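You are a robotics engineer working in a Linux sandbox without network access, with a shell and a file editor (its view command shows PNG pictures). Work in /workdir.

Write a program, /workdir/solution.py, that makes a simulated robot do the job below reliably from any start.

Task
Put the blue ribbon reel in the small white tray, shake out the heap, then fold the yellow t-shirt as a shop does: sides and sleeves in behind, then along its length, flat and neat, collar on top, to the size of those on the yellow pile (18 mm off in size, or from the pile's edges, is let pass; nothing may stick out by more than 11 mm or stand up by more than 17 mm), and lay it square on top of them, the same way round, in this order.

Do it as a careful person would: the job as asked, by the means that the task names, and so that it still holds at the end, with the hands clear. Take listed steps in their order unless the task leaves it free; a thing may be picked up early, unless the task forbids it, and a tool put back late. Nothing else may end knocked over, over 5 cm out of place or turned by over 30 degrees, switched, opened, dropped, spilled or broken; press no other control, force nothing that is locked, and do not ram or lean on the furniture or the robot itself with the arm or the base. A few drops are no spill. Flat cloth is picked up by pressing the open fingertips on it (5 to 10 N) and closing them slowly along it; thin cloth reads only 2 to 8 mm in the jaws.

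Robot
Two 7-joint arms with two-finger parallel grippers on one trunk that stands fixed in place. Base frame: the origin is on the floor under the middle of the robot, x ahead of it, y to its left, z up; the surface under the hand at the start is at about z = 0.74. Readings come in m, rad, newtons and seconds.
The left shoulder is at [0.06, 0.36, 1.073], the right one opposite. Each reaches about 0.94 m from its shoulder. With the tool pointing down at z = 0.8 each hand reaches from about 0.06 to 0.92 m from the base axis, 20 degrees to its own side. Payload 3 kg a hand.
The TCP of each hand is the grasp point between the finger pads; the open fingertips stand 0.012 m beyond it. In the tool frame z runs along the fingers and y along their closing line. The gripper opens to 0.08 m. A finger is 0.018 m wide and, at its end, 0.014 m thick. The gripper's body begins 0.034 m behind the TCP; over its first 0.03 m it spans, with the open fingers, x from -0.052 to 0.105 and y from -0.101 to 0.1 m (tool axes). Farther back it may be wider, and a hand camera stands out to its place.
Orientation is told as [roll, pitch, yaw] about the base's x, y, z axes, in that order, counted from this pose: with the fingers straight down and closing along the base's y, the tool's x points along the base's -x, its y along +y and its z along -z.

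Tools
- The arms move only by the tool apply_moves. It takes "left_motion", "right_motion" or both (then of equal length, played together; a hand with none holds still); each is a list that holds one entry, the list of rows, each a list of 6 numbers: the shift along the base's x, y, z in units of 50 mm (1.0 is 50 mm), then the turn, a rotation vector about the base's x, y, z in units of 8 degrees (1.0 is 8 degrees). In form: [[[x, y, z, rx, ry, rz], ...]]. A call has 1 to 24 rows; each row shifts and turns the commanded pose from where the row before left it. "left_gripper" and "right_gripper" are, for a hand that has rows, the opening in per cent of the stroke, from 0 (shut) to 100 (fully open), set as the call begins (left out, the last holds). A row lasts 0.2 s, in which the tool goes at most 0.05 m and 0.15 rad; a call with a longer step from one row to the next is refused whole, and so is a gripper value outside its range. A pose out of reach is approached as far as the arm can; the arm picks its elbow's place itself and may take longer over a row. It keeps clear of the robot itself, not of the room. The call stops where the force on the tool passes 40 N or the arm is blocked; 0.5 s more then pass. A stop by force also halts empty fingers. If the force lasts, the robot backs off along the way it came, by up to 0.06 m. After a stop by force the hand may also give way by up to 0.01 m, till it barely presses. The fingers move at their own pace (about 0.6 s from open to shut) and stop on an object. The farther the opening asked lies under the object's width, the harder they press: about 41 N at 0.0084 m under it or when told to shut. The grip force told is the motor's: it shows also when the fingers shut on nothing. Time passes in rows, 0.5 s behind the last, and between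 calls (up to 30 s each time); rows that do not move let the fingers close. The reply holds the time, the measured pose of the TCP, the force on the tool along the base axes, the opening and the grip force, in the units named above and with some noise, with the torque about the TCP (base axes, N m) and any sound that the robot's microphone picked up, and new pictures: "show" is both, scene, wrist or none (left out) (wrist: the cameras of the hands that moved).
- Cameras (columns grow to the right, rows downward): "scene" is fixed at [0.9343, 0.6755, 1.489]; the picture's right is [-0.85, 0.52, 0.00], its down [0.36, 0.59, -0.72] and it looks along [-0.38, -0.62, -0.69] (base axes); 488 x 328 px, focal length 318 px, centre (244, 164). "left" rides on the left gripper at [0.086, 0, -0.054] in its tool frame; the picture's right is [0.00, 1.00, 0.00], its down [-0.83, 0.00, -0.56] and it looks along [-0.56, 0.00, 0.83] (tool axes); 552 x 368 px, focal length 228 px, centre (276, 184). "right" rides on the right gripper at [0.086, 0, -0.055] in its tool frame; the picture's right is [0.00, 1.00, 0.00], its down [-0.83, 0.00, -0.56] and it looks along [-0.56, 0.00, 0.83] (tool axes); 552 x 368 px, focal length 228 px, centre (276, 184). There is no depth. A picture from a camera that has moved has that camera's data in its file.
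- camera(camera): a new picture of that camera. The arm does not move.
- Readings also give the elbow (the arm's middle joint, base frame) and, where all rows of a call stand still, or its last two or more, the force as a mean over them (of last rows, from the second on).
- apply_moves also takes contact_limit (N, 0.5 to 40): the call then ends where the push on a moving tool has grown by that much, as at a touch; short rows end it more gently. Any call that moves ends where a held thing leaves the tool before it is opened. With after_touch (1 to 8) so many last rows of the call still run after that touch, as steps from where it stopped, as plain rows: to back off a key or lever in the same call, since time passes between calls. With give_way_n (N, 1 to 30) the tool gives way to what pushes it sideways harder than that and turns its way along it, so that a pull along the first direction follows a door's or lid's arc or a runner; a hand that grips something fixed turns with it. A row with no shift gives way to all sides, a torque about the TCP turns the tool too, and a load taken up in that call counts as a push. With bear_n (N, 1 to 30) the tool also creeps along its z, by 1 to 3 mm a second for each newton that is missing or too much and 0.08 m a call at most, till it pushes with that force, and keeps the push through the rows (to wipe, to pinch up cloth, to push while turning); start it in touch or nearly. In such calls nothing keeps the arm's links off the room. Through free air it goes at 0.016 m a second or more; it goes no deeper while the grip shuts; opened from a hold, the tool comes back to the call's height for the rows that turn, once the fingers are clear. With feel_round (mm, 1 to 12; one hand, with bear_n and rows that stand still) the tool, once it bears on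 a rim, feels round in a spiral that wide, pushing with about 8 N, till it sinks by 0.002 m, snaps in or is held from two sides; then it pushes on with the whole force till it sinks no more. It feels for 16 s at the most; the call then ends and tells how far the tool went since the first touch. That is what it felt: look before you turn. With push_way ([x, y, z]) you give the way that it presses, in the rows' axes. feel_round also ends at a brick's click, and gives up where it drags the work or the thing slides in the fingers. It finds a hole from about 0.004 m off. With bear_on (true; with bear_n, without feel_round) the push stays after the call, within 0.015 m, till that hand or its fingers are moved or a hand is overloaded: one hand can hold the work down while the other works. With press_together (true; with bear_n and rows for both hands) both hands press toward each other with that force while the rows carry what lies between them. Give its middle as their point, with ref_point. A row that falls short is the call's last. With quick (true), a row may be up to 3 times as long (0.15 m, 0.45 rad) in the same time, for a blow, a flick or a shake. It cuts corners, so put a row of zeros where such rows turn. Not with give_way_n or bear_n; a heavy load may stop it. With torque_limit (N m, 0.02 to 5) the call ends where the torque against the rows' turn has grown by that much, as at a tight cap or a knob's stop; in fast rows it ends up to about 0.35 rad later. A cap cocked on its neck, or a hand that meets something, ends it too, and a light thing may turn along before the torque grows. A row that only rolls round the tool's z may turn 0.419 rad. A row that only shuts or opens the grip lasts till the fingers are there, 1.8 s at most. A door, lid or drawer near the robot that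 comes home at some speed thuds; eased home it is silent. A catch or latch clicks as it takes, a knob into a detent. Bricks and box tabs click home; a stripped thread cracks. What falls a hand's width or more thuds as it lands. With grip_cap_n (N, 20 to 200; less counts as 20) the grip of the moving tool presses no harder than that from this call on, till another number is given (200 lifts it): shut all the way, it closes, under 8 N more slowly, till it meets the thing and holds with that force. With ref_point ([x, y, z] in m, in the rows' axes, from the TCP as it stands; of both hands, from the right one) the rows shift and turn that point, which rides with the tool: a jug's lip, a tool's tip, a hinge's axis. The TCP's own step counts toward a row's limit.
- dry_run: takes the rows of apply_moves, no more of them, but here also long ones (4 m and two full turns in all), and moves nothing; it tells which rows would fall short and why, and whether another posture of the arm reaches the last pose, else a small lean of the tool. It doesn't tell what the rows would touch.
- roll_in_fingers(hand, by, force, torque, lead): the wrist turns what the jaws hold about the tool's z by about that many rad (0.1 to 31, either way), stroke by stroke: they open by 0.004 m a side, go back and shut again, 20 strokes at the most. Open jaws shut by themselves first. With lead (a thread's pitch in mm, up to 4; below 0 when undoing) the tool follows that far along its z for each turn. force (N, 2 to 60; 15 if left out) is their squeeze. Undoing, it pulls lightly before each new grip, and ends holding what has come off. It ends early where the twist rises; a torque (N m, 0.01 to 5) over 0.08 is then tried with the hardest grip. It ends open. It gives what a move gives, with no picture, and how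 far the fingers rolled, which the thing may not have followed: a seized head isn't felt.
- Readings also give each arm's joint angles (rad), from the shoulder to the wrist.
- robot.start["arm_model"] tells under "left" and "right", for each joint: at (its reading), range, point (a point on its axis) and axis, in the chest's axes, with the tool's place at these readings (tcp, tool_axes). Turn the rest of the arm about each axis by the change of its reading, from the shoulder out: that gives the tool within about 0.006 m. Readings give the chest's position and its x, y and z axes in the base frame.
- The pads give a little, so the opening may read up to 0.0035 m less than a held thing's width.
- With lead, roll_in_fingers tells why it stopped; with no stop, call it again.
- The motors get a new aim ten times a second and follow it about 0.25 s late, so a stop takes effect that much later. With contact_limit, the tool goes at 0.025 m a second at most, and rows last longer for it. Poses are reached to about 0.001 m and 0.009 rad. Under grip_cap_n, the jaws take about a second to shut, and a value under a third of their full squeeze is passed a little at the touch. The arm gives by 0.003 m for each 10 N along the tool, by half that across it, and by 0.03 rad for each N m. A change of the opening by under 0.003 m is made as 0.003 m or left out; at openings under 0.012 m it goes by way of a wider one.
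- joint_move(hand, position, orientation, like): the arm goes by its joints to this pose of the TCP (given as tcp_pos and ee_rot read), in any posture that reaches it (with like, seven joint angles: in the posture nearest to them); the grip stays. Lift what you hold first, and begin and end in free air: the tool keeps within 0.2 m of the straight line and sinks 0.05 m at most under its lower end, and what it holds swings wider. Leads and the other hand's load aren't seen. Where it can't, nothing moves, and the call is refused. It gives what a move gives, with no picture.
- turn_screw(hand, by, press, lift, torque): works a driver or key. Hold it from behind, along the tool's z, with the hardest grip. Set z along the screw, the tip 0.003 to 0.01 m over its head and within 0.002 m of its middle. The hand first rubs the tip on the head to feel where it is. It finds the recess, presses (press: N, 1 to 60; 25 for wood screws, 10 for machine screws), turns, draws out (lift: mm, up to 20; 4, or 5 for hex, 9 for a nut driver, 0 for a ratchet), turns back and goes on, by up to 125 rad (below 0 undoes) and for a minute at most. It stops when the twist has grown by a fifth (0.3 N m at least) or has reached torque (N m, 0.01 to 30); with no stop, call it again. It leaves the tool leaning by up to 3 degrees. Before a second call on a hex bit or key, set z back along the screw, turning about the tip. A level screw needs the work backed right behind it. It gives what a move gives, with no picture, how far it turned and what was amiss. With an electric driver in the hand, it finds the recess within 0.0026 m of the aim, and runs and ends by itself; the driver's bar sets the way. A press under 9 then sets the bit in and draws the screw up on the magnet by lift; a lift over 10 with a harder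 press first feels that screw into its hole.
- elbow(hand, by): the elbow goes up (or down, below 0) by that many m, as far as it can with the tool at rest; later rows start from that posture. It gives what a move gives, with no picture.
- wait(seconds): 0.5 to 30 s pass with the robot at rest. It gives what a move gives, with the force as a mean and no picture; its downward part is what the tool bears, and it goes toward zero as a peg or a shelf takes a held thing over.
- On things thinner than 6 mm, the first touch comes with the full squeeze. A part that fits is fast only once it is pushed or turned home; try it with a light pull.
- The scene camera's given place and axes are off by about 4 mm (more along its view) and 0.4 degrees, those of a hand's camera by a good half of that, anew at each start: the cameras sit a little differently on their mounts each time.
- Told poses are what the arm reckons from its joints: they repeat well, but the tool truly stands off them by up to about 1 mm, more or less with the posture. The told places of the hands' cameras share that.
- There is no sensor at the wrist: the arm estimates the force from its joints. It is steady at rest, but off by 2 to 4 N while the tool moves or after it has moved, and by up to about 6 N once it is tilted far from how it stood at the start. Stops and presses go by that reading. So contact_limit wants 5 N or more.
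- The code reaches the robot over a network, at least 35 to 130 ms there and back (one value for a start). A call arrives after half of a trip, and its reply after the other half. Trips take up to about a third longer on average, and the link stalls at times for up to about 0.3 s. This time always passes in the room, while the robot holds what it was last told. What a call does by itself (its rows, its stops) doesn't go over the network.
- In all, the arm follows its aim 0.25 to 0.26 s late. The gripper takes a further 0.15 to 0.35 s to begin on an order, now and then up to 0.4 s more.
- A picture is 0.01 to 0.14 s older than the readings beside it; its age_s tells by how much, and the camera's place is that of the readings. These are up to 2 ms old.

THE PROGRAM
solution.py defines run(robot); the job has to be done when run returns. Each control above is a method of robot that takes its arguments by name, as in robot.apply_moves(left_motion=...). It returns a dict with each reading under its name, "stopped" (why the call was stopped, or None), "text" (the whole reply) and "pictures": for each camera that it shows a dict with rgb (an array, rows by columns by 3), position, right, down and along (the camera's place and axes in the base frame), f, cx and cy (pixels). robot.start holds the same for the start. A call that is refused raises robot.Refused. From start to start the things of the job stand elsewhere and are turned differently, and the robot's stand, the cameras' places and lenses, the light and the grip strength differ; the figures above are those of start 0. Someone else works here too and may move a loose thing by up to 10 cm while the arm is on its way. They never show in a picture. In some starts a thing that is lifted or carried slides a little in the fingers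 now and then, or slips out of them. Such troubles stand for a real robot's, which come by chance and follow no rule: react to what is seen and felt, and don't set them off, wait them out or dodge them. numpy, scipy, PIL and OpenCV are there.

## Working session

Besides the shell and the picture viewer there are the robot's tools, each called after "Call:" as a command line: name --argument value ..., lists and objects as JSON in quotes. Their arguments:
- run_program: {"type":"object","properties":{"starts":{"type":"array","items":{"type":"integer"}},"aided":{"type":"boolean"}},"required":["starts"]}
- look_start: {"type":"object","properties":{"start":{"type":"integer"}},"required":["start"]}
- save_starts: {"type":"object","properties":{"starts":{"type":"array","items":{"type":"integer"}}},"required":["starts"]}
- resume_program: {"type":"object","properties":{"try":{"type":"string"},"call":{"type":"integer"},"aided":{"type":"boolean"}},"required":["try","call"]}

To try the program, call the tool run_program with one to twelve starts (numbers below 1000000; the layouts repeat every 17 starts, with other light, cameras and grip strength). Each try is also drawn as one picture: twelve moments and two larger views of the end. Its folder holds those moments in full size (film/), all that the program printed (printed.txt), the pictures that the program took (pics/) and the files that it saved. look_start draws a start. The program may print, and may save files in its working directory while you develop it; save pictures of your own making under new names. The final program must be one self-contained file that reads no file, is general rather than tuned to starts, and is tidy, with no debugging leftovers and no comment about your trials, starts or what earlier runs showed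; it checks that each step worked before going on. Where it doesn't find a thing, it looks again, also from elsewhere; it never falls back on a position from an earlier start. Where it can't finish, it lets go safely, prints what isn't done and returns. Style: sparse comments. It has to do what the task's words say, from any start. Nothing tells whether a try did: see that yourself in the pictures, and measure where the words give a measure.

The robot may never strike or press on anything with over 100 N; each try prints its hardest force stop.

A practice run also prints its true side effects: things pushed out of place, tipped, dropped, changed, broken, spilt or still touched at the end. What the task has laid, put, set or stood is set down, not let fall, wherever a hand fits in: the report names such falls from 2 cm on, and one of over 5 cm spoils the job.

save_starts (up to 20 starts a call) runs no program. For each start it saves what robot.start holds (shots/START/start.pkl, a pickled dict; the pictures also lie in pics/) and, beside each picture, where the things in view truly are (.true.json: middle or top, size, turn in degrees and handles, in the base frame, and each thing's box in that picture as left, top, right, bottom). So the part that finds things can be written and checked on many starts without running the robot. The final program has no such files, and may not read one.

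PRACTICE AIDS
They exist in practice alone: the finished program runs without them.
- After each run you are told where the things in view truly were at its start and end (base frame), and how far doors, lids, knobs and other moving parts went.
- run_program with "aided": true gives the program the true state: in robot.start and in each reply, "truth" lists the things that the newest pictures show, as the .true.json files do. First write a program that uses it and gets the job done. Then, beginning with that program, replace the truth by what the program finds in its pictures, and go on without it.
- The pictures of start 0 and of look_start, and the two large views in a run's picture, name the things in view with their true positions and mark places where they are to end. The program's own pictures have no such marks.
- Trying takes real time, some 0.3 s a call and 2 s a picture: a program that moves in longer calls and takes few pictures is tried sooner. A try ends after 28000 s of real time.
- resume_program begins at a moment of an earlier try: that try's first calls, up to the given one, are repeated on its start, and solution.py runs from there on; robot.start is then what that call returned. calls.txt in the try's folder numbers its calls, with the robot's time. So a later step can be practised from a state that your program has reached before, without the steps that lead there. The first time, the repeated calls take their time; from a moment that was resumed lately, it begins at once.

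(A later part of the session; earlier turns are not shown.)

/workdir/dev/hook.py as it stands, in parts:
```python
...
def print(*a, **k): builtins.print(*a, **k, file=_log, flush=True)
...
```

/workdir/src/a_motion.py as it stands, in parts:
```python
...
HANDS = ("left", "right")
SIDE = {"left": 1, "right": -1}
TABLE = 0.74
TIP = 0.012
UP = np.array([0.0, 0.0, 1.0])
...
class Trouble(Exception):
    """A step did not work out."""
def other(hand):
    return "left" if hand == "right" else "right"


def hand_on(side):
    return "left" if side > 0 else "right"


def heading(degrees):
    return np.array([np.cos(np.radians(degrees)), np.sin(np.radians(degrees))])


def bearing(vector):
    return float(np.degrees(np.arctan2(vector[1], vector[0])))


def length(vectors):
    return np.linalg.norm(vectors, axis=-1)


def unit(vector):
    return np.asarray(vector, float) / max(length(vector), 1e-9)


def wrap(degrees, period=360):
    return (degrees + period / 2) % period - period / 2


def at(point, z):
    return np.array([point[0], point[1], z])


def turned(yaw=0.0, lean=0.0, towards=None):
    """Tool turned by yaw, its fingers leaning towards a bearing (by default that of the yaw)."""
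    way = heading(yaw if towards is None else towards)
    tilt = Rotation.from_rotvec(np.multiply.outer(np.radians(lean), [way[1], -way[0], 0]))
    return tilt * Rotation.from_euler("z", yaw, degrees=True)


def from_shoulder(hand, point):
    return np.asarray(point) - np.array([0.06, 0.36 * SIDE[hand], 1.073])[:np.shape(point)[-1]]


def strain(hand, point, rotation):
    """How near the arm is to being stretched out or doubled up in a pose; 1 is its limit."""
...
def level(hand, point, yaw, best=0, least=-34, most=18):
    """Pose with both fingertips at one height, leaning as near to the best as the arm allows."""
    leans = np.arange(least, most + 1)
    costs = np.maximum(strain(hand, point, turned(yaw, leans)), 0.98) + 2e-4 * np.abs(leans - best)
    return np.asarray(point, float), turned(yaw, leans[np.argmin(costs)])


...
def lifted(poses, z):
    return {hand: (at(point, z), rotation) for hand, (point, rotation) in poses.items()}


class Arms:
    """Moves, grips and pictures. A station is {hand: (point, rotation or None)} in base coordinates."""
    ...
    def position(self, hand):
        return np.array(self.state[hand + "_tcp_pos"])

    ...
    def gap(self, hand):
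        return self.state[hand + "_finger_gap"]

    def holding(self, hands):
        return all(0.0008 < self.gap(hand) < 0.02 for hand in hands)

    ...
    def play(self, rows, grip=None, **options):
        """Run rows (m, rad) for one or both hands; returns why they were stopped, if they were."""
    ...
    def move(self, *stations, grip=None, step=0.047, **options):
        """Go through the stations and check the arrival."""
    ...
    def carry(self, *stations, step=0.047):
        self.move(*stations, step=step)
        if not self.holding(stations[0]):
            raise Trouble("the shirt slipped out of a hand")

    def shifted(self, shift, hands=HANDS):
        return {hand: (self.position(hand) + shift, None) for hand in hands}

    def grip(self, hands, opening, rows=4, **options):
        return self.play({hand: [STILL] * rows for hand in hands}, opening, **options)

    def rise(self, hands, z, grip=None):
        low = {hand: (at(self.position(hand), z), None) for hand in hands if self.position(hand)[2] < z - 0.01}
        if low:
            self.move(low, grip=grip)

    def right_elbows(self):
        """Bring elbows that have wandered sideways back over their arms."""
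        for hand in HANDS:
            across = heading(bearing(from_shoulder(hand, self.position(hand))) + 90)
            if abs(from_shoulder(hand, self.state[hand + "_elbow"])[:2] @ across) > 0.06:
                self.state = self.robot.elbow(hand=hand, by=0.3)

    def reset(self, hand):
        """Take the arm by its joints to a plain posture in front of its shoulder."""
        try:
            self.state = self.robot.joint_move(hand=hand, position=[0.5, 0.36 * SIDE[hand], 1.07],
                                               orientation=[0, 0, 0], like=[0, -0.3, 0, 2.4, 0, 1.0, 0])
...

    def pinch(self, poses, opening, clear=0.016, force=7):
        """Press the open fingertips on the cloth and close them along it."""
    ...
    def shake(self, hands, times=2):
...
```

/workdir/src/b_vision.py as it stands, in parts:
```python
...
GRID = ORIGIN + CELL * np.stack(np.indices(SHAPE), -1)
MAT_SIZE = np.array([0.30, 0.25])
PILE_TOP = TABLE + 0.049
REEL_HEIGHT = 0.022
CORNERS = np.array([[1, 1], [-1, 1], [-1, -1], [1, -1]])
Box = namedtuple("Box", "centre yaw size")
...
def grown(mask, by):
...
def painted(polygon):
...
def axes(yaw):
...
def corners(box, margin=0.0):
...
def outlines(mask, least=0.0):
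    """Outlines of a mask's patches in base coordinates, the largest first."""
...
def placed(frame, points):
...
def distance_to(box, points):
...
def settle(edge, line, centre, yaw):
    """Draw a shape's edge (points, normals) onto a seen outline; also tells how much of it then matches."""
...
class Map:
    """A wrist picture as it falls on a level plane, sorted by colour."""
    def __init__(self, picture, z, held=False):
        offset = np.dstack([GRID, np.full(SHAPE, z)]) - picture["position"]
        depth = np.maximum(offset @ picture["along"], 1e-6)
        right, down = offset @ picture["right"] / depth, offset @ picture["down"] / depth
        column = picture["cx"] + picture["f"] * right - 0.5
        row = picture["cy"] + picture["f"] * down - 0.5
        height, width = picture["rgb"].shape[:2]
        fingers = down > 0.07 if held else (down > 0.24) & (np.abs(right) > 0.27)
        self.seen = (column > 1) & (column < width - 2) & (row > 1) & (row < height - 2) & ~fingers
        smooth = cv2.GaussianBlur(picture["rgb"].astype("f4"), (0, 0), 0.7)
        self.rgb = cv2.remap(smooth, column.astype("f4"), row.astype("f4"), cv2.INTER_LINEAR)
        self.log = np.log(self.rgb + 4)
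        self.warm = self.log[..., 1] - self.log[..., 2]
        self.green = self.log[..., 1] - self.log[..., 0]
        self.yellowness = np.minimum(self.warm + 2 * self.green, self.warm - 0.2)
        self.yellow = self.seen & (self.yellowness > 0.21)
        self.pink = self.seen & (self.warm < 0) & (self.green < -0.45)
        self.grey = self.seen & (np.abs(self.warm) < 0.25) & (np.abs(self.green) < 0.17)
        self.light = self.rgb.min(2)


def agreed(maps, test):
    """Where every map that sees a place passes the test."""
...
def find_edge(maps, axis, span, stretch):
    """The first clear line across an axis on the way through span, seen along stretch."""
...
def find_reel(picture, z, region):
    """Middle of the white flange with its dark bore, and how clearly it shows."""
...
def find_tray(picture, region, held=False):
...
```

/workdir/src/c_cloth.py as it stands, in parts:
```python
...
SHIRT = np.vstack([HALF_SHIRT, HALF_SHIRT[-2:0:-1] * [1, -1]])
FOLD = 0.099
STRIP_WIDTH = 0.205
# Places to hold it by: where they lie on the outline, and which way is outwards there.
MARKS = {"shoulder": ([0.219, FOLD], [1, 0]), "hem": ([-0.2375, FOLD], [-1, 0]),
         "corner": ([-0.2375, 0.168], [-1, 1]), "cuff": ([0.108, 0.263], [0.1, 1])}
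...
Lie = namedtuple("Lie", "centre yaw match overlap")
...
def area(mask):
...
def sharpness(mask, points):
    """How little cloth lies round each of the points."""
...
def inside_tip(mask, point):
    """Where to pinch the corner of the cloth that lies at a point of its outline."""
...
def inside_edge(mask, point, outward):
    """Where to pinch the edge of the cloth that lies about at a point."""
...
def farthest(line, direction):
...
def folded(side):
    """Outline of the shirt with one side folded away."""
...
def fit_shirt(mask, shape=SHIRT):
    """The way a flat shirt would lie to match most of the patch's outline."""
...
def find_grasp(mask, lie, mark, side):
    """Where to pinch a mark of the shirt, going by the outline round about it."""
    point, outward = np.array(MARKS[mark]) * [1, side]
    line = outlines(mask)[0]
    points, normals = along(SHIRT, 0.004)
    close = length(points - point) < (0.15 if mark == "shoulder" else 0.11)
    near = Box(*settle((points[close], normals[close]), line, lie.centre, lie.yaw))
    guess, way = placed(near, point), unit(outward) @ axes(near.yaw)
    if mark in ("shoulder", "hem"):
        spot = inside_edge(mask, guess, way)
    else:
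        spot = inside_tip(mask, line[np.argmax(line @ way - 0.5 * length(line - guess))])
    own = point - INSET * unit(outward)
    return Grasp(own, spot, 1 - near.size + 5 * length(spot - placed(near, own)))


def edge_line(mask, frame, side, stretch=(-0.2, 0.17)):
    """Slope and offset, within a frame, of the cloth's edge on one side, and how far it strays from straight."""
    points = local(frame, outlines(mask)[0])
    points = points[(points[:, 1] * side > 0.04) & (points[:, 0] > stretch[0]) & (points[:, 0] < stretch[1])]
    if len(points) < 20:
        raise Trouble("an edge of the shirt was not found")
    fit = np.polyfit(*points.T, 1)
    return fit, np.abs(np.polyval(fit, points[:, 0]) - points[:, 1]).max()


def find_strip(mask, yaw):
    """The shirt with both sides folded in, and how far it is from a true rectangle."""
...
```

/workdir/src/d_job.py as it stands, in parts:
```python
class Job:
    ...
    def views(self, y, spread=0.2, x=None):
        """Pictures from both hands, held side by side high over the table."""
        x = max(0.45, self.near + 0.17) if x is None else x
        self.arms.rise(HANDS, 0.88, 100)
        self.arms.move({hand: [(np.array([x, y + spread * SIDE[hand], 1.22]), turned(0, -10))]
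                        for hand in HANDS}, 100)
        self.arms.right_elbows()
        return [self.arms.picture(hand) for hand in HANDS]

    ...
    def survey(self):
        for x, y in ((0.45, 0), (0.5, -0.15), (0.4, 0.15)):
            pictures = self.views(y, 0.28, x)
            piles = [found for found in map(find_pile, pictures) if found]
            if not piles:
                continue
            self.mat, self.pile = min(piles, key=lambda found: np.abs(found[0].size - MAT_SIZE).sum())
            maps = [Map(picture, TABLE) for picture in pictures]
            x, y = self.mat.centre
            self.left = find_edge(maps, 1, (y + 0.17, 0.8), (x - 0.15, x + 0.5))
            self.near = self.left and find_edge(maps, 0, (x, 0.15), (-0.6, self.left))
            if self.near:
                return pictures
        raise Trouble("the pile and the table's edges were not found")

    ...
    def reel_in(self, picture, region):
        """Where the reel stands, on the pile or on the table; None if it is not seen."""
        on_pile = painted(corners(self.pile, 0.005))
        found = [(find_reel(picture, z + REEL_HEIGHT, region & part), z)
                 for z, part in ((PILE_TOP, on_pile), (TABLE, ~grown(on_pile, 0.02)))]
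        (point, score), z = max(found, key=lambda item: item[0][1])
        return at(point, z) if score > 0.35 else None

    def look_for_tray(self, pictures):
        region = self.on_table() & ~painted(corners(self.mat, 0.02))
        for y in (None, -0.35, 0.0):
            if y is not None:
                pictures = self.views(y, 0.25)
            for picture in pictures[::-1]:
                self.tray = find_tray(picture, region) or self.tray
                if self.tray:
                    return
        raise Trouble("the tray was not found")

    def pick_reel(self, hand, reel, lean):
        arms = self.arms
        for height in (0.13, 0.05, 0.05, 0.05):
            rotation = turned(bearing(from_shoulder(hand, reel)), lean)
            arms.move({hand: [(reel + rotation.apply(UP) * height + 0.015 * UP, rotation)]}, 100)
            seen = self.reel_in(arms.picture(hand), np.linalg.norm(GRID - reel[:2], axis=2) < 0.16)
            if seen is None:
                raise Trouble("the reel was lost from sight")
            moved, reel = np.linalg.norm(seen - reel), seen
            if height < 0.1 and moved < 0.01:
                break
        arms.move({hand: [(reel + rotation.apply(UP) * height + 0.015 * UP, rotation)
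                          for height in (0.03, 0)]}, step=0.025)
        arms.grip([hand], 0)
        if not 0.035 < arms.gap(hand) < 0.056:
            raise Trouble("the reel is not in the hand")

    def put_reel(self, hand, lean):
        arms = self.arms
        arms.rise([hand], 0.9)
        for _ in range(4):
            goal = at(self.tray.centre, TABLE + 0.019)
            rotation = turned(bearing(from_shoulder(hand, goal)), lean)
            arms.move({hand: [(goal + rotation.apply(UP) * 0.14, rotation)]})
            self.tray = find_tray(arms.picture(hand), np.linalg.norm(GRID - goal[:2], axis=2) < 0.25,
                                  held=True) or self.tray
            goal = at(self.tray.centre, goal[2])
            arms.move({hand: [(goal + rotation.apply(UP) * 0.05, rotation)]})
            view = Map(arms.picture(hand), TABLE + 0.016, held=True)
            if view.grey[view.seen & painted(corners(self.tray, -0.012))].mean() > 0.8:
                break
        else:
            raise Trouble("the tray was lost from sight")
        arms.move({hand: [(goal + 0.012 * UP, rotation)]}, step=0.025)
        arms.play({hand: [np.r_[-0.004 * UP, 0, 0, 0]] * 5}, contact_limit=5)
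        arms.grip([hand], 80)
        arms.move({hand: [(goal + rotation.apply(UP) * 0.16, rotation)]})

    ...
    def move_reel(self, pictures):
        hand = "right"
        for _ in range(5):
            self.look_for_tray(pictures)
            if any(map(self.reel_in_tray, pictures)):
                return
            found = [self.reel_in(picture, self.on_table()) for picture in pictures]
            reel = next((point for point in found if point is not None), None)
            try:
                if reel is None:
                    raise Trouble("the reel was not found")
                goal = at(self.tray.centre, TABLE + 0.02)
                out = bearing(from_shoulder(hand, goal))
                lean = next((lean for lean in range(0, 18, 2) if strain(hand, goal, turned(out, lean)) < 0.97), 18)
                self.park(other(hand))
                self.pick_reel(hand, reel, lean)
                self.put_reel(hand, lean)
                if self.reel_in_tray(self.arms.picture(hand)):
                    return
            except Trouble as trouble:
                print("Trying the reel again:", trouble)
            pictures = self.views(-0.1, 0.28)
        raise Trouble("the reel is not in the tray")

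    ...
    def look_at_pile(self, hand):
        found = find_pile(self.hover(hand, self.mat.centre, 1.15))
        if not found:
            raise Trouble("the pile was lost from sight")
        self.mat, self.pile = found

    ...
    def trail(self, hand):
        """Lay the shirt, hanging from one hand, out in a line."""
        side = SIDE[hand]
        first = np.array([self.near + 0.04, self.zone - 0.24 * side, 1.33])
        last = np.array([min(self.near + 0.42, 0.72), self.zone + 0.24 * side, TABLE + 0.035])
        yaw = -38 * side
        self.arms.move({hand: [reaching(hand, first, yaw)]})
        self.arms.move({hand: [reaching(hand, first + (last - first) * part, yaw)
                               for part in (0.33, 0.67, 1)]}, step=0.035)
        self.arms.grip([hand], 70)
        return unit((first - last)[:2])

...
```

```bash
cd /workdir; rm src/d_job.py; python3 - <<'E'
s=open('src/c_cloth.py').read()
s=s.replace('''    near = Box(*settle((points[close], normals[close]), line, lie.centre, lie.yaw))
''','''    near = Lie(*settle((points[close], normals[close]), line, lie.centre, lie.yaw), lie.overlap)
''').replace("1 - near.size +","1 - near.match +")
open('src/c_cloth.py','w').write(s)
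E
cat > src/d_bench.py <<'E'


class Bench:
    """The table and where things stand on it."""

    def __init__(self, arms):
        self.arms = arms
        self.near = self.left = self.mat = self.pile = self.tray = None

    def views(self, y, spread=0.2, x=None):
        """Pictures from both hands, held side by side high over the table."""
        arms = self.arms
        x = max(0.46, self.near + 0.17) if x is None else x
        station = {hand: (np.array([x, y + spread * SIDE[hand], 1.22]), turned(0, -10)) for hand in HANDS}
        try:
            arms.rise(HANDS, 0.88, 100)
            arms.move(station, grip=100)
        except Trouble:
            for hand in HANDS:
                arms.reset(hand)
            arms.move(station, grip=100)
        arms.right_elbows()
        return [arms.picture(hand) for hand in HANDS]

    def park(self, hand):
        self.arms.rise([hand], 0.9)
        self.arms.move({hand: (np.array([0.44, 0.5 * SIDE[hand], 1.08]), turned())})

    def top(self, margin=0.0):
        """Where the table is, on the map."""
        x, y = GRID[..., 0], GRID[..., 1]
        return (x > self.near + margin) & (x < self.near + 0.75) & (y < self.left - margin)

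    def note_pile(self, pictures):
        found = sorted(filter(None, map(find_pile, pictures)), key=lambda pile: -pile[2])
        found = [pile for pile in found if pile[2] > found[0][2] - 0.1]
        if found:
            yaw = bearing(sum(heading(mat.yaw) for mat, _, _ in found))
            self.mat = Box(np.mean([mat.centre for mat, _, _ in found], 0), yaw, MAT_SIZE)
            middle = np.mean([top.centre for _, top, _ in found], 0)
            self.pile = Box((middle + self.mat.centre) / 2, yaw, found[0][1].size)
        return bool(found)

    def survey(self):
        for x, y in ((0.45, 0), (0.5, -0.15), (0.42, 0.15)):
            pictures = self.views(y, 0.28, x)
            if self.note_pile(pictures):
                maps = [Map(picture, TABLE) for picture in pictures]
                x, y = self.mat.centre
                self.left = find_edge(maps, 1, (y + 0.17, 0.8), (x - 0.15, x + 0.5))
                self.near = self.left and find_edge(maps, 0, (x, 0.15), (-0.6, self.left))
                if self.near:
                    return pictures
        raise Trouble("the pile and the table's edges were not found")

    def look_at_pile(self, expected=None):
        x, y = self.mat.centre if expected is None else expected
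        for pictures in (lambda: self.views(np.clip(y, -0.25, 0.25), 0.16, max(x, 0.46)), lambda: self.views(0, 0.28)):
            pictures = pictures()
            if self.note_pile(pictures):
                return pictures
        raise Trouble("the pile was lost from sight")

    def look_for_tray(self, pictures):
        region = self.top(-0.03) & ~painted(corners(self.mat, 0.02))
        for y in (None, -0.35, 0.0):
            if y is not None:
                pictures = self.views(y, 0.25)
            for picture in pictures[::-1]:
                self.tray = find_tray(picture, region) or self.tray
                if self.tray:
                    return
        raise Trouble("the tray was not found")

    def shirt_in(self, pictures):
        """The loose shirt's patch on the table and its print; None if it does not show."""
        maps = [Map(picture, TABLE + 0.004) for picture in pictures]
        for view, picture in zip(maps, pictures):
            eye, top = picture["position"], corners(self.pile, 0.016)
            shadow = eye[:2] + (top - eye[:2]) * (eye[2] - TABLE) / (eye[2] - PILE_TOP)
            view.seen &= ~painted(cv2.convexHull(np.vstack([top, shadow]).astype("f4"))[:, 0])
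        cloth = agreed(maps, lambda view: view.yellow | view.pink) & self.top(-0.04)
        lines = outlines(grown(grown(grown(cloth, 0.004), -0.008), 0.004), 0.008)
        if not lines:
            return None
        mask = painted(lines[0])
        return mask, agreed(maps, lambda view: view.pink) & mask

    def look_at_shirt(self, y, spread=0.2, x=None):
        for place in ((y, spread, x), (0.1, 0.28), (-0.25, 0.28)):
            pictures = self.views(*place)
            self.note_pile(pictures)
            found = self.shirt_in(pictures)
            if found:
                return found
        raise Trouble("the shirt was not found")

    def crowding(self, points):
        """By how much a hand would lack room to pinch at the points."""
        return np.max([self.near + 0.015 - points[..., 0], points[..., 1] - self.left + 0.02,
                       0.11 - distance_to(self.pile, points), 0.04 - distance_to(self.tray, points),
                       0 * points[..., 0]], 0)


class Reel:
    hand = "right"

    def __init__(self, bench):
        self.bench, self.arms = bench, bench.arms

    def seen_in(self, picture, region):
        """Where the reel stands, on the pile or on the table; None if it is not seen."""
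        on_pile = painted(corners(self.bench.pile, 0.005))
        found = [(find_reel(picture, z + REEL_HEIGHT, region & part), z)
                 for z, part in ((PILE_TOP, on_pile), (TABLE, ~grown(on_pile, 0.02)))]
        (point, score), z = max(found, key=lambda item: item[0][1])
        return at(point, z) if score > 0.35 else None

    def in_tray(self, picture):
        inside = painted(corners(self.bench.tray, -0.02))
        return find_reel(picture, TABLE + 0.004 + REEL_HEIGHT, inside)[1] > 0.35

    def over(self, point, lean, height):
        rotation = turned(bearing(from_shoulder(self.hand, point)), lean)
        return {self.hand: (point + rotation.apply(UP) * height, rotation)}

    def pick(self, reel, lean):
        arms, hand = self.arms, self.hand
        for height in (0.13, 0.05, 0.05, 0.05):
            arms.move(self.over(reel + 0.015 * UP, lean, height), grip=100)
            seen = self.seen_in(arms.picture(hand), length(GRID - reel[:2]) < 0.16)
            if seen is None:
                raise Trouble("the reel was lost from sight")
            moved, reel = length(seen - reel), seen
            if height < 0.1 and moved < 0.01:
                break
        arms.move(*[self.over(reel + 0.015 * UP, lean, height) for height in (0.03, 0)], step=0.025)
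        arms.grip([hand], 0)
        self.check_grip()

    def check_grip(self):
        if not 0.018 < self.arms.gap(self.hand) < 0.056:
            raise Trouble("the reel is not in the hand")

    def put(self, lean):
        arms, hand, bench = self.arms, self.hand, self.bench
        z = TABLE + 0.019
        arms.rise([hand], 0.89)
        for _ in range(4):
            arms.move(self.over(at(bench.tray.centre, z), lean, 0.14))
            self.check_grip()
            bench.tray = find_tray(arms.picture(hand), length(GRID - bench.tray.centre) < 0.25, True) or bench.tray
            goal = at(bench.tray.centre, z)
            arms.move(self.over(goal, lean, 0.05))
            view = Map(arms.picture(hand), TABLE + 0.016, held=True)
            if view.grey[view.seen & painted(corners(bench.tray, -0.012))].mean() > 0.8:
                break
        else:
            raise Trouble("the tray was lost from sight")
        arms.move(self.over(goal + 0.014 * UP, lean, 0), step=0.025)
        arms.play({hand: [np.r_[-0.004 * UP, 0, 0, 0]] * 5}, contact_limit=5)
        arms.grip([hand], 80)
        arms.move(self.over(goal, lean, 0.16))

    def move_to_tray(self):
        bench, hand = self.bench, self.hand
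        pictures = bench.survey()
        for _ in range(5):
            bench.look_for_tray(pictures)
            if any(map(self.in_tray, pictures)):
                return
            found = [self.seen_in(picture, bench.top(-0.03)) for picture in pictures]
            reel = next((point for point in found if point is not None), None)
            try:
                if reel is None:
                    raise Trouble("the reel was not found")
                goal = self.over(at(bench.tray.centre, TABLE + 0.02), np.arange(19), 0)[hand]
                lean = np.argmin(np.maximum(strain(hand, *goal), 0.97))
                bench.park(other(hand))
                self.pick(reel, lean)
                self.put(lean)
                if self.in_tray(self.arms.picture(hand)):
                    return
            except Trouble as trouble:
                print("Trying the reel again:", trouble)
            pictures = bench.views(-0.1, 0.28)
            bench.note_pile(pictures)
        raise Trouble("the reel did not get into the tray")


class Mat:
    """Slides the mat with the pile on it, out of the way, up to the shirt and home again.

    The shirt is folded across the table with its collar to one side, and the pile is turned to match.
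    """

    GAP = 0.025

    def __init__(self, bench):
        self.bench, self.arms = bench, bench.arms
        self.home = bench.mat
        self.tray_near = corners(bench.tray)[:, 0].min() - 0.035
        self.tray_left = corners(bench.tray)[:, 1].max() + 0.035
        x = max(0.48, bench.near + 0.15)
        run = SHIRT_LENGTH / 2 + self.GAP + MAT_SIZE[0]
        least = self.tray_left + run if x + MAT_SIZE[1] / 2 > self.tray_near else -1
        places = {1: np.clip(0.2, least, bench.left - 0.255),
                  -1: np.clip(-0.2, self.tray_left + 0.23, bench.left + 0.055 - run)}
        self.side = min(places, key=lambda side: abs(places[side] - 0.2 * side) - 0.01 * side)
        self.folding_place = np.array([x, places[self.side]])
        self.zone = min(0.15, bench.left - 0.3) if self.side > 0 else min(-0.15, bench.left - 0.565)
        self.aside = self.clear_of_tray(Box(np.array([x, self.zone - 0.48 * self.side]), 90 * self.side, MAT_SIZE))
        midway = bearing(heading(self.home.yaw) + heading(self.aside.yaw))
        self.corner = max(CORNERS, key=lambda corner: (corner @ axes(midway))[1])

    def clear_of_tray(self, mat):
        x, y = corners(mat).T
        if y.min() > self.tray_left:
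            return mat
        return mat._replace(centre=mat.centre - [max(0, x.max() - self.tray_near), 0])

    def cage(self, mat, out=0.0, up=0.0):
        """The hands with two opposite corners of the mat between their fingertips."""
        station = {}
        for hand in HANDS:
            corner = self.corner * SIDE[hand]
            inward = -unit(corner @ axes(mat.yaw))
            tips = placed(mat, corner * MAT_SIZE / 2) + inward * (0.0035 - out)
            _, rotation = level(hand, at(tips, TABLE + TIP), bearing(inward), 11, -10, 11)
            station[hand] = at(tips, TABLE + 0.0033 + up) + rotation.apply(UP) * TIP, rotation
        return station

    def slide(self, *way):
        arms, mat = self.arms, self.bench.mat
        arms.move(self.cage(mat, 0.04, 0.2), self.cage(mat, 0.012, 0.07), self.cage(mat, 0.012, 0.025), grip=35)
        arms.move(self.cage(mat, 0.012), step=0.012)
        stations = [self.cage(mat, 0.006), self.cage(mat)]
        for goal in way:
            shift, turn = goal.centre - mat.centre, wrap(goal.yaw - mat.yaw)
            count = int(1 + max(length(shift) / 0.05, abs(turn) / 7))
            stations += [self.cage(Box(mat.centre + shift * part, mat.yaw + turn * part, MAT_SIZE))
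                         for part in np.linspace(0, 1, count + 1)[1:]]
            mat = goal
        arms.move(*stations, step=0.026)
        arms.move(self.cage(mat, 0.015, 0.003), self.cage(mat, 0.03, 0.06), self.cage(mat, 0.04, 0.15))

    def bring(self, goal, shift=0.012, turn=3):
        """Slide the mat until it is seen to stand at the goal."""
        bench = self.bench
        for _ in range(4):
            mat = bench.mat
            if length(mat.centre - goal.centre) < shift and abs(wrap(mat.yaw - goal.yaw)) < turn:
                return
            near, far = sorted((mat, goal), key=lambda box: distance_to(bench.tray, box.centre))
            part = 0.4 if abs(wrap(mat.yaw - goal.yaw)) > 20 else 1
            via = near._replace(centre=near.centre + [0, part * (far.centre - near.centre)[1]])
            try:
                self.slide(via, goal)
            except Trouble as trouble:
                print("Trying the mat again:", trouble)
            bench.look_at_pile(goal.centre)
        if length(bench.mat.centre - goal.centre) > 2 * shift or abs(wrap(bench.mat.yaw - goal.yaw)) > 2 * turn:
            raise Trouble("the mat did not get to its place")

    def in_the_way(self, mask):
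        midway = (self.bench.mat.centre + self.aside.centre) / 2
        return length(GRID[mask] - self.aside.centre).min() < 0.3 or length(GRID[mask] - midway).min() < 0.18

    def free_spot(self, hand):
        """Where a heap can wait while the mat is moved."""
        bench = self.bench
        spots = GRID[::10, ::10][bench.top(0.15)[::10, ::10]]
        spots = spots[(length(from_shoulder(hand, spots)) < 0.72) & (spots[:, 0] > 0.42)
                      & ((spots[:, 1] - bench.mat.centre[1]) * self.side > 0) & (np.abs(spots[:, 1] - self.zone) < 0.35)]
        held = placed(bench.mat, self.corner * SIDE[hand] * (MAT_SIZE / 2 + 0.03))
        room = np.min([distance_to(bench.mat, spots), distance_to(bench.tray, spots), length(spots - held)], 0)
        return spots[np.argmax(room)]

    def bring_aside(self):
        self.bring(self.aside, 0.02, 6)

    def bring_to(self, strip):
        """Stand the pile in line with the strip, beyond its hem."""
        centre = placed(strip, [-(strip.size[0] + MAT_SIZE[0]) / 2 - self.GAP, 0])
        centre[1] = min(centre[1], self.bench.left - 0.07)
        self.bring(self.clear_of_tray(Box(centre, strip.yaw, MAT_SIZE)))

    def bring_home(self):
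        self.bring(self.home, 0.018, 8)
E
cat > src/e_shirt.py <<'E'


# Pairs of marks to hang the shirt by (the second on the same or the other side), how far it then hangs down,
# and how much less neatly it lies afterwards.
HOLDS = (("shoulder", "hem", 1, 0.37, 0.0), ("shoulder", "corner", 1, 0.39, 0.1), ("cuff", "corner", 1, 0.44, 0.6),
         ("corner", "corner", -1, 0.46, 0.0), ("cuff", "cuff", -1, 0.38, 0.7))
LINE_DROP = 0.37


def bar(middle, width, angle=0.0, lean=0.0, towards=0.0):
    """Both hands side by side, their cameras outwards."""
    return {hand: (middle + at(heading(angle + 90), 0) * SIDE[hand] * width / 2,
                   turned(angle - 90 * SIDE[hand], lean, towards)) for hand in HANDS}


class Shirt:
    def __init__(self, bench, mat):
        self.bench, self.arms, self.mat = bench, bench.arms, mat
        self.side, self.zone = mat.side, mat.zone
        self.guesses = 0
        self.kept = 0

    def lift_by_tip(self, hand, mask):
        """Pick the shirt up by a tip with one hand and shake it."""
        arms, bench = self.arms, self.bench
        line = outlines(mask)[0]
        reach = strain(hand, np.column_stack([line, np.full(len(line), TABLE)]), turned())
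        score = sharpness(mask, line) - 20 * bench.crowding(line) - 6 * np.maximum(reach - 1, 0)
        spot = inside_tip(mask, line[np.argmax(score)])
        pose = level(hand, at(spot, TABLE + TIP), bearing(from_shoulder(hand, spot)))
        bench.park(other(hand))
        arms.pinch({hand: pose}, 70, clear=0.03)
        top = np.array([bench.near + 0.2, min(spot[1], bench.left - 0.15), 1.38])
        arms.carry(*[{hand: (point, turned(-20 * SIDE[hand]))} for point in (at(spot, 0.9), at(top, 1.15), top)])
        arms.shake([hand], 3)

    def set_down(self, hand, spot):
        self.arms.carry({hand: (at(spot, 1.36), turned(-20 * SIDE[hand]))})
        self.arms.move({hand: (at(spot, TABLE + 0.07), turned(-20 * SIDE[hand]))})
        self.arms.grip([hand], 70)

    def trail(self, hand):
        """Lay the shirt, hanging from one hand, out in a line."""
        near, side = self.bench.near, SIDE[hand]
        first = np.array([max(near + 0.04, 0.32), self.zone - 0.24 * side, 1.33])
        last = np.array([min(near + 0.44, 0.74), self.zone + 0.22 * side, TABLE + 0.035])
        self.arms.carry({hand: (first, turned(-38 * side))})
        self.arms.carry({hand: (last, None)}, step=0.035)
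        self.arms.grip([hand], 70)

    def pair_poses(self, left, right):
        """Poses that pinch across the line between two spots, and how awkward they are."""
        angle = wrap(bearing(left - right) - 90)
        poses = {hand: level(hand, at(spot, TABLE + TIP), angle - 90 * SIDE[hand])
                 for hand, spot in zip(HANDS, (left, right))}
        cost = sum(40 * max(strain(hand, *pose) - 1, 0) + 40 * self.bench.crowding(pose[0][:2])
                   for hand, pose in poses.items())
        return poses, cost + abs(angle) / 500 + 0.3 * max(abs(angle) - 108, 0) + 50 * max(0.25 - length(left - right), 0)

    def take(self, poses, opening=45):
        self.arms.move(lifted(poses, 0.96), grip=opening)
        self.arms.pinch(poses, opening)

    def span(self):
        left, right = self.arms.position("left"), self.arms.position("right")
        return (left + right) / 2, length(left - right), wrap(bearing(left - right) - 90)

    def hang(self, top, most):
        """Lift the shirt by both hands, draw it taut and shake it out; returns the hands' spacing."""
        middle, width, angle = self.span()
        self.arms.carry(*[bar(at(middle + (top - middle) * part, TABLE + (top[2] - TABLE) * up), width, angle * (1 - part))
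                          for part, up in ((0, 0.25), (0.3, 0.55), (0.65, 0.8), (1, 1))])
        if most > width + 0.015:
            count = int(np.ceil((most - width) / 0.02))
            hand = hand_on(-np.sign(top[1]))
            row = np.array([0, SIDE[hand] * (most - width) / count, 0, 0, 0, 0])
            taut = self.arms.play({hand: [row] * count}, contact_limit=7)
            width = self.span()[1] - (0.015 if taut else 0)
            self.arms.carry(bar(top, width))
        self.arms.shake(HANDS)
        return width

    def lay(self, end, way, width, drop, lean=0):
        """Draw the hanging shirt down onto the table, away from the robot (way 1) or towards it (-1)."""
        first = np.array([max(0.27, end[0] - way * (drop + 0.04)), end[1], TABLE + drop + 0.025])
        self.arms.carry(*[bar(first, width)] * 5, step=0.04)
        back = 90 + 90 * way
        self.arms.carry(bar(at(first + (at(end, 0) - first) * 0.6, first[2] - 0.67 * (first[2] - 0.785)), width),
                        bar(at(end - [way * 0.04, 0], TABLE + 0.045), width, 0, lean / 2, back),
                        bar(at(end, TABLE + 0.03), width, 0, lean, back), step=0.035)

    def stroke_off(self, way):
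        """Let go of a fold, stroking it outwards."""
        arms = self.arms
        arms.grip(HANDS, 30)
        upright = {hand: (arms.position(hand) + at(way * 0.02, 0.11), turned(-90 * SIDE[hand])) for hand in HANDS}
        arms.move(arms.shifted(at(way * 0.04, 0)), arms.shifted(at(way * 0.045, 0.035)), upright, step=0.03)

    def spread(self, poses, most, drop):
        """One round of shaking out: take two points, let the shirt hang and lay it out afresh."""
        arms, near = self.arms, self.bench.near
        self.take(poses, 50)
        far = max(near + 0.04, 0.34) + drop
        width = self.hang(np.array([max(far - drop + 0.03, 0.4), self.zone, TABLE + drop + 0.07]), most)
        aside = abs(self.zone) + 0.36 - width / 2
        far = min(far, 0.83, 0.06 + np.sqrt(0.86 ** 2 - aside ** 2))
        self.lay(np.array([far, self.zone]), 1, width, drop)
        arms.grip(HANDS, 55)
        arms.move(arms.shifted([0.015, 0, 0.05]), arms.shifted([0.015, 0, 0.11]))

    def spread_by_tips(self, mask):
        """Take what look like two corners: the ends of a line of cloth, or a held corner and the trailing one."""
        line = outlines(mask)[0][::3]
        apart = length(line[:, None] - line)
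        if apart.max() < 0.42 or self.guesses >= 3:
            self.guesses = self.kept = 0
            hand = hand_on(self.side)
            self.lift_by_tip(hand, mask)
            return self.trail(hand)
        if self.kept:
            old, new = farthest(line, [0.8, self.kept]), farthest(line, [-1, 0.35 * self.kept])
        else:
            old, new = sorted(line[list(np.unravel_index(apart.argmax(), apart.shape))], key=lambda tip: -tip[0])
        old, new = inside_tip(mask, old), inside_tip(mask, new)
        choices = {1: self.pair_poses(new, old), -1: self.pair_poses(old, new)}
        kept = min(choices, key=lambda side: choices[side][1])
        self.guesses += 1
        if choices[kept][1] > 3:
            self.guesses = 3
            return self.spread_by_tips(mask)
        self.spread(choices[kept][0], 0.62, 0.44)
        self.kept = kept

    def best_hold(self, grasps, face_up):
        """The hold that best leads on to a shirt lying face up with its collar to the chosen side."""
        choices = []
        for first, second, same, drop, untidy in HOLDS:
            for side in (1, -1):
                pair = grasps[first, side], grasps[second, side * same]
                for left, right in (pair, pair[::-1]):
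                    across = unit(left.own - right.own)
                    turns_over = (left.own + right.own) @ [across[1], -across[0]] < 0
                    collar = across[0] * self.side
                    rounds = 2.6 if collar < -0.7 else 1.3 if collar < 0.7 else float(face_up == turns_over)
                    poses, awkward = self.pair_poses(left.spot, right.spot)
                    doubt = left.doubt + right.doubt
                    choices.append((rounds + untidy + awkward + 3 * doubt, doubt + awkward / 4,
                                    (poses, length(left.own - right.own), drop)))
        return min(choices, key=lambda choice: choice[0])[1:]

    def fold_near_side(self, poses, most):
        """Lift the shirt by the line of the fold, so that the side hangs behind it, and lay it on that side."""
        x, y = self.mat.folding_place
        y -= 0.01 * self.side
        self.take(poses)
        width = self.hang(np.array([x + 0.06, y, TABLE + LINE_DROP + 0.06]), most)
        self.lay(np.array([x - FOLD, y]), -1, width, LINE_DROP, 22)
        self.stroke_off(np.array([-1.0, 0]))

    def look_closely(self):
        x, y = self.mat.folding_place
        return self.bench.look_at_shirt(y, 0.17, x + 0.03)

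    def fold_far_side(self):
        """Tuck the far side under in the same way; returns the strip."""
        near = self.side
        mask, _ = self.look_closely()
        lie = fit_shirt(mask, folded(near))
        edge, stray = edge_line(mask, lie, near)
        ends = np.array([MARKS["shoulder"][0][0], MARKS["hem"][0][0]])
        offsets = near * np.polyval(edge, ends)
        if lie.overlap < 0.89 or stray > 0.01 or np.abs(offsets - FOLD - 0.005).max() > 0.018:
            raise Trouble("the first side is not folded neatly")
        spots = [inside_edge(mask, placed(lie, [end, near * (offset - STRIP_WIDTH)]), np.sign(end) * heading(lie.yaw))
                 for end, offset in zip(ends, offsets)]
        self.take(self.pair_poses(*sorted(spots, key=lambda spot: -spot[1]))[0])
        middle, width, angle = self.span()
        inward = -heading(angle)
        path = ((0.01, 0.05, 0), (0.08, 0.135, 0), (0.15, 0.175, 0), (0.19, 0.175, 0), (0.19, 0.175, 0),
                (0.17, 0.15, 0), (0.10, 0.09, 6), (0.04, 0.045, 15), (0.005, 0.031, 22))
        self.arms.carry(*[bar(at(middle[:2] + inward * way, TABLE + up), width + 0.004, angle, lean, angle + 180)
                          for way, up, lean in path], step=0.028)
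        self.stroke_off(-inward)
        strip, stray = find_strip(self.look_closely()[0], lie.yaw)
        if stray > 0.011 or abs(strip.size[1] - STRIP_WIDTH - 0.006) > 0.013 or strip.size[0] < SHIRT_LENGTH - 0.025:
            raise Trouble("the sides are not folded neatly")
        return strip

    def work_on(self, mask, flower):
        """Take the next step with the shirt as it lies; returns the strip once both sides are folded."""
        if area(mask) < 0.085:
            return self.spread_by_tips(mask)
        lie = fit_shirt(mask)
        grasps = {(mark, side): find_grasp(mask, lie, mark, side) for mark in MARKS for side in (1, -1)}
        face_up = area(flower) > 0.0005
        line = grasps["shoulder", self.side], grasps["hem", self.side]
        if face_up and heading(lie.yaw)[1] * self.side > 0.6 and lie.overlap > 0.76:
            poses, awkward = self.pair_poses(*[grasp.spot for grasp in line[::self.side]])
            if max(grasp.doubt for grasp in line) < 0.25 and awkward < 1:
                self.guesses = self.kept = 0
                self.fold_near_side(poses, length(line[0].own - line[1].own))
                return self.fold_far_side()
        doubt, hold = self.best_hold(grasps, face_up)
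        if doubt > 1.1:
            return self.spread_by_tips(mask)
        self.guesses = self.kept = 0
        return self.spread(*hold)

    def let_go(self):
        """Lay down whatever a hand still holds, and open both."""
        arms = self.arms
        holders = [hand for hand in HANDS if arms.holding([hand]) and arms.position(hand)[2] > TABLE + 0.15]
        try:
            if len(holders) == 1:
                self.bench.park(other(holders[0]))
                arms.rise(holders, 1.3)
                self.trail(holders[0])
            elif holders:
                arms.move({hand: (at(arms.position(hand), TABLE + 0.1), None) for hand in HANDS})
        except Trouble as trouble:
            print("Letting go where the hands are:", trouble)
        self.kept = 0
        arms.grip(HANDS, 70)

    def make_room(self):
        """Clear the table for spreading the shirt."""
        hand = hand_on(self.side)
        for _ in range(4):
            mask, _ = self.bench.look_at_shirt(0.1, 0.25)
            if not self.mat.in_the_way(mask):
                break
            try:
                self.lift_by_tip(hand, mask)
                self.set_down(hand, self.mat.free_spot(hand))
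            except Trouble as trouble:
                print("Trying the heap again:", trouble)
                self.arms.grip([hand], 70)
        self.mat.bring_aside()

    def shake_out_and_fold_sides(self):
        for _ in range(16):
            mask, flower = self.bench.look_at_shirt(self.zone)
            try:
                strip = self.work_on(mask, flower)
                if strip:
                    return strip
            except Trouble as trouble:
                print("Shaking the shirt out again:", trouble)
                self.let_go()
        raise Trouble("the shirt would not lie flat")

    def tandem(self, middle, yaw, aside=0.0):
        """Both hands across the strip, one behind the other, leaning apart so that the wrists have room."""
        outward = heading(yaw - 90 * self.side)
        far, near = hand_on(-self.side), hand_on(self.side)
        points = {far: middle + at(outward * 0.0875, 0), near: middle - at(outward * 0.0875, 0)}

        def station(lean):
            leans = {far: (bearing(-outward), lean), near: (bearing(outward), 26 - lean)}
            return {hand: (points[hand], turned(0, aside, -90 * SIDE[hand]) * turned(*leans[hand])) for hand in HANDS}

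        return min(map(station, sorted(range(3, 24), key=lambda lean: abs(lean - 13))),
                   key=lambda poses: sum(max(strain(hand, *poses[hand]) - 0.97, 0) ** 2 for hand in HANDS))

    def length_fold_path(self, strip, pile):
        """From the strip's middle back over the collar half, then forwards until the fold lies on the pile's."""
        end = placed(pile, [0.012 - PILE_SIZE[0] / 2, 0])
        run, turn = length(end - strip.centre), wrap(pile.yaw - strip.yaw)
        stations = []
        for way, z in ((-0.005, 0.79), (-0.05, 0.86), (-0.1, 0.91), (-0.03, 0.915), (0.09, 0.9), (0.18, 0.868),
                       (0.3, 0.862), (run - 0.06, 0.852), (run, PILE_TOP + 0.043)):
            part = np.clip((way - 0.05) / 0.2, 0, 1)
            point = (1 - part) * placed(strip, [-way, 0]) + part * (end + heading(pile.yaw) * (run - way))
            stations.append(self.tandem(at(point, z), strip.yaw + turn * part, 4 if z < 0.8 else 8))
        return stations

    def fold_onto_pile(self, strip):
        """Fold the strip along its length, the hem half under, and draw it onto the pile."""
        arms = self.arms
        self.mat.bring_to(strip)
        pile = self.bench.pile
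        poses = self.tandem(at(strip.centre, TABLE + TIP), strip.yaw)

        def apart(station, by):
            return {hand: (point + [0, by * SIDE[hand], 0], rotation) for hand, (point, rotation) in station.items()}

        arms.move(apart(lifted(poses, 1.03), 0.16), apart(lifted(poses, 0.9), 0.13), lifted(poses, 0.87), grip=55)
        arms.pinch(poses, 55, clear=0.025)
        arms.carry(*self.length_fold_path(strip, pile), step=0.028)
        arms.grip(HANDS, 40)
        onward = -0.02 * heading(pile.yaw)
        clear = arms.shifted(at(onward, 0.09))
        arms.move(arms.shifted(at(onward, 0.005)), clear, step=0.03)
        arms.move(apart(clear, 0.14))
E
cat > src/f_run.py <<'E'


def run(robot):
    arms = Arms(robot)
    bench = Bench(arms)
    Reel(bench).move_to_tray()
    mat = Mat(bench)
    shirt = Shirt(bench, mat)
    shirt.make_room()
    strip = shirt.shake_out_and_fold_sides()
    shirt.fold_onto_pile(strip)
    bench.look_at_pile()
    mat.bring_home()
E
python3 - <<'E'
s=open('/workdir/src/b_vision.py').read()
s=s.replace("PILE_TOP =","PILE_SIZE = np.array([0.244, 0.215])\nPILE_TOP =")
open('/workdir/src/b_vision.py','w').write(s)
s=open('/workdir/src/c_cloth.py').read()
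s=s.replace("FOLD = 0.099","SHIRT_LENGTH = 0.485\nFOLD = 0.099")
open('/workdir/src/c_cloth.py','w').write(s)
E
cat > /tmp/t.py <<'E'
exec(open('/workdir/dev/off.py').read())
class A: pass
def bench_for(near,left,tray,mat,yaw):
    b=Bench(A()); b.near,b.left=near,left; b.tray=tray; b.mat=Box(np.array(mat),yaw,MAT_SIZE); b.pile=Box(np.array(mat),yaw,PILE_SIZE); return b
for s in range(17):
    T={}
    for g in glob.glob(f'/workdir/shots/{s}/pics/*.true.json'):
        j=json.load(open(g))
        for t in (j if isinstance(j,list) else j.get('things',j.get('truth',[]))): T.setdefault(t['name'],t)
    NL={0:(.30,.53),1:(.35,.48),2:(.245,.58),3:(.245,.28),4:(.3,.53),5:(.3,.53),6:(.32,.64),7:(.35,.48),8:(.245,.58),9:(.25,.53),10:(.35,.43),11:(.35,.48),12:(.40,.48),13:(.3,.58),14:(.30,.53),15:(.35,.28),16:(.35,.48)}
    t=T['small white tray']; m=T['grey pile mat']
    b=bench_for(*NL[s],Box(np.array(t['top'][:2]),t['yaw'],np.array([.12,.12])),m['centre'][:2],m['yaw']+90)
    M=Mat(b); S=Shirt(b,M)
    heap=length(GRID-T['yellow t-shirt']['centre'][:2])<0.13
    st=lambda station: max(strain(h,*station[h]) for h in HANDS)
    strip=Box(M.folding_place,90*M.side,np.array([.485,.21])); load=M.clear_of_tray(Box(placed(strip,[-0.4175,0]),strip.yaw,MAT_SIZE))
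    print(s,'side',M.side,'fold',M.folding_place.round(3),'zone %.2f'%M.zone,'aside',M.aside.centre.round(3),'load',load.centre.round(3),'corner',M.corner,'way',M.in_the_way(heap),M.free_spot(hand_on(M.side)).round(2) if M.in_the_way(heap) else '', 'cage %.2f %.2f %.2f'%(st(M.cage(b.mat)),st(M.cage(M.aside)),st(M.cage(load))),'tandem %.2f'%st(S.tandem(at(strip.centre,.752),strip.yaw)),np.round([st(x) for x in S.length_fold_path(strip,load)],2))
E
python3 /tmp/t.py
```

```text
0 side 1 fold [0.48  0.215] zone 0.15 aside [ 0.427 -0.33 ] load [ 0.427 -0.203] corner [1 1] way False  cage 0.90 0.80 0.87 tandem 1.01 [0.99 1.03 1.08 1.02 0.95 0.88 0.8  0.78 0.86]
1 side 1 fold [0.5 0.2] zone 0.15 aside [ 0.496 -0.33 ] load [ 0.5   -0.217] corner [1 1] way False  cage 0.86 0.79 0.84 tandem 1.01 [0.99 1.01 1.06 1.   0.91 0.84 0.78 0.84 0.92]
2 side 1 fold [0.48  0.247] zone 0.15 aside [ 0.412 -0.33 ] load [ 0.412 -0.171] corner [1 1] way False  cage 0.88 0.80 0.89 tandem 1.04 [1.02 1.06 1.09 1.05 0.97 0.93 0.81 0.75 0.81]
3 side -1 fold [ 0.48  -0.232] zone -0.28 aside [0.48  0.195] load [0.48  0.185] corner [-1  1] way True [ 0.42 -0.56] cage 0.81 0.86 0.86 tandem 1.03 [1.01 1.04 1.09 1.03 0.95 0.87 0.8  0.79 0.86]
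4 side 1 fold [0.48  0.215] zone 0.15 aside [ 0.447 -0.33 ] load [ 0.447 -0.202] corner [1 1] way False  cage 0.88 0.80 0.86 tandem 1.01 [0.99 1.03 1.08 1.02 0.94 0.87 0.8  0.79 0.87]
5 side 1 fold [0.48 0.2 ] zone 0.15 aside [ 0.443 -0.33 ] load [ 0.48  -0.217] corner [1 1] way False  cage 0.88 0.80 0.85 tandem 0.99 [0.98 1.02 1.06 1.   0.92 0.83 0.78 0.83 0.91]
6 side 1 fold [0.48 0.2 ] zone 0.15 aside [ 0.48 -0.33] load [ 0.48  -0.217] corner [1 1] way False  cage 0.82 0.79 0.85 tandem 0.99 [0.98 1.02 1.06 1.   0.92 0.83 0.78 0.83 0.91]
7 side 1 fold [0.5 0.2] zone 0.15 aside [ 0.5  -0.33] load [ 0.5   -0.217] corner [1 1] way False  cage 0.95 0.79 0.84 tandem 1.01 [0.99 1.01 1.06 1.   0.91 0.84 0.78 0.84 0.92]
8 side 1 fold [0.48  0.223] zone 0.15 aside [ 0.407 -0.33 ] load [ 0.407 -0.195] corner [1 1] way False  cage 0.85 0.81 0.88 tandem 1.02 [1.   1.03 1.08 1.02 0.96 0.91 0.8  0.76 0.84]
9 side 1 fold [0.48  0.208] zone 0.15 aside [ 0.389 -0.33 ] load [ 0.389 -0.209] corner [1 1] way True [0.76 0.36] cage 0.90 0.81 0.87 tandem 1.00 [0.98 1.02 1.07 1.01 0.95 0.9  0.8  0.77 0.85]
10 side -1 fold [ 0.5 -0.2] zone -0.15 aside [0.5  0.33] load [0.5   0.217] corner [-1  1] way True [ 0.52 -0.34] cage 0.87 0.79 0.84 tandem 1.01 [0.99 1.01 1.06 1.   0.91 0.84 0.78 0.84 0.92]
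11 side 1 fold [0.5 0.2] zone 0.15 aside [ 0.5  -0.33] load [ 0.5   -0.217] corner [1 1] way False  cage 0.98 0.79 0.84 tandem 1.01 [0.99 1.01 1.06 1.   0.91 0.84 0.78 0.84 0.92]
12 side 1 fold [0.55 0.2 ] zone 0.15 aside [ 0.534 -0.33 ] load [ 0.55  -0.217] corner [1 1] way True [0.56 0.32] cage 0.85 0.81 0.82 tandem 1.05 [1.03 1.06 1.11 1.04 0.97 0.9  0.83 0.87 0.95]
13 side 1 fold [0.48  0.208] zone 0.15 aside [ 0.448 -0.33 ] load [ 0.448 -0.21 ] corner [1 1] way False  cage 0.87 0.80 0.86 tandem 1.00 [0.98 1.02 1.07 1.01 0.93 0.86 0.79 0.8  0.88]
14 side 1 fold [0.48 0.2 ] zone 0.15 aside [ 0.452 -0.33 ] load [ 0.48  -0.217] corner [1 1] way False  cage 0.91 0.80 0.85 tandem 0.99 [0.98 1.02 1.06 1.   0.92 0.83 0.78 0.83 0.91]
15 side -1 fold [ 0.5   -0.232] zone -0.28 aside [0.5   0.195] load [0.5   0.185] corner [-1  1] way True [ 0.52 -0.54] cage 0.88 0.85 0.86 tandem 1.04 [1.02 1.04 1.1  1.03 0.94 0.86 0.79 0.8  0.88]
16 side 1 fold [0.5 0.2] zone 0.15 aside [ 0.486 -0.33 ] load [ 0.5   -0.217] corner [1 1] way False  cage 0.83 0.79 0.84 tandem 1.01 [0.99 1.01 1.06 1.   0.91 0.84 0.78 0.84 0.92]
```

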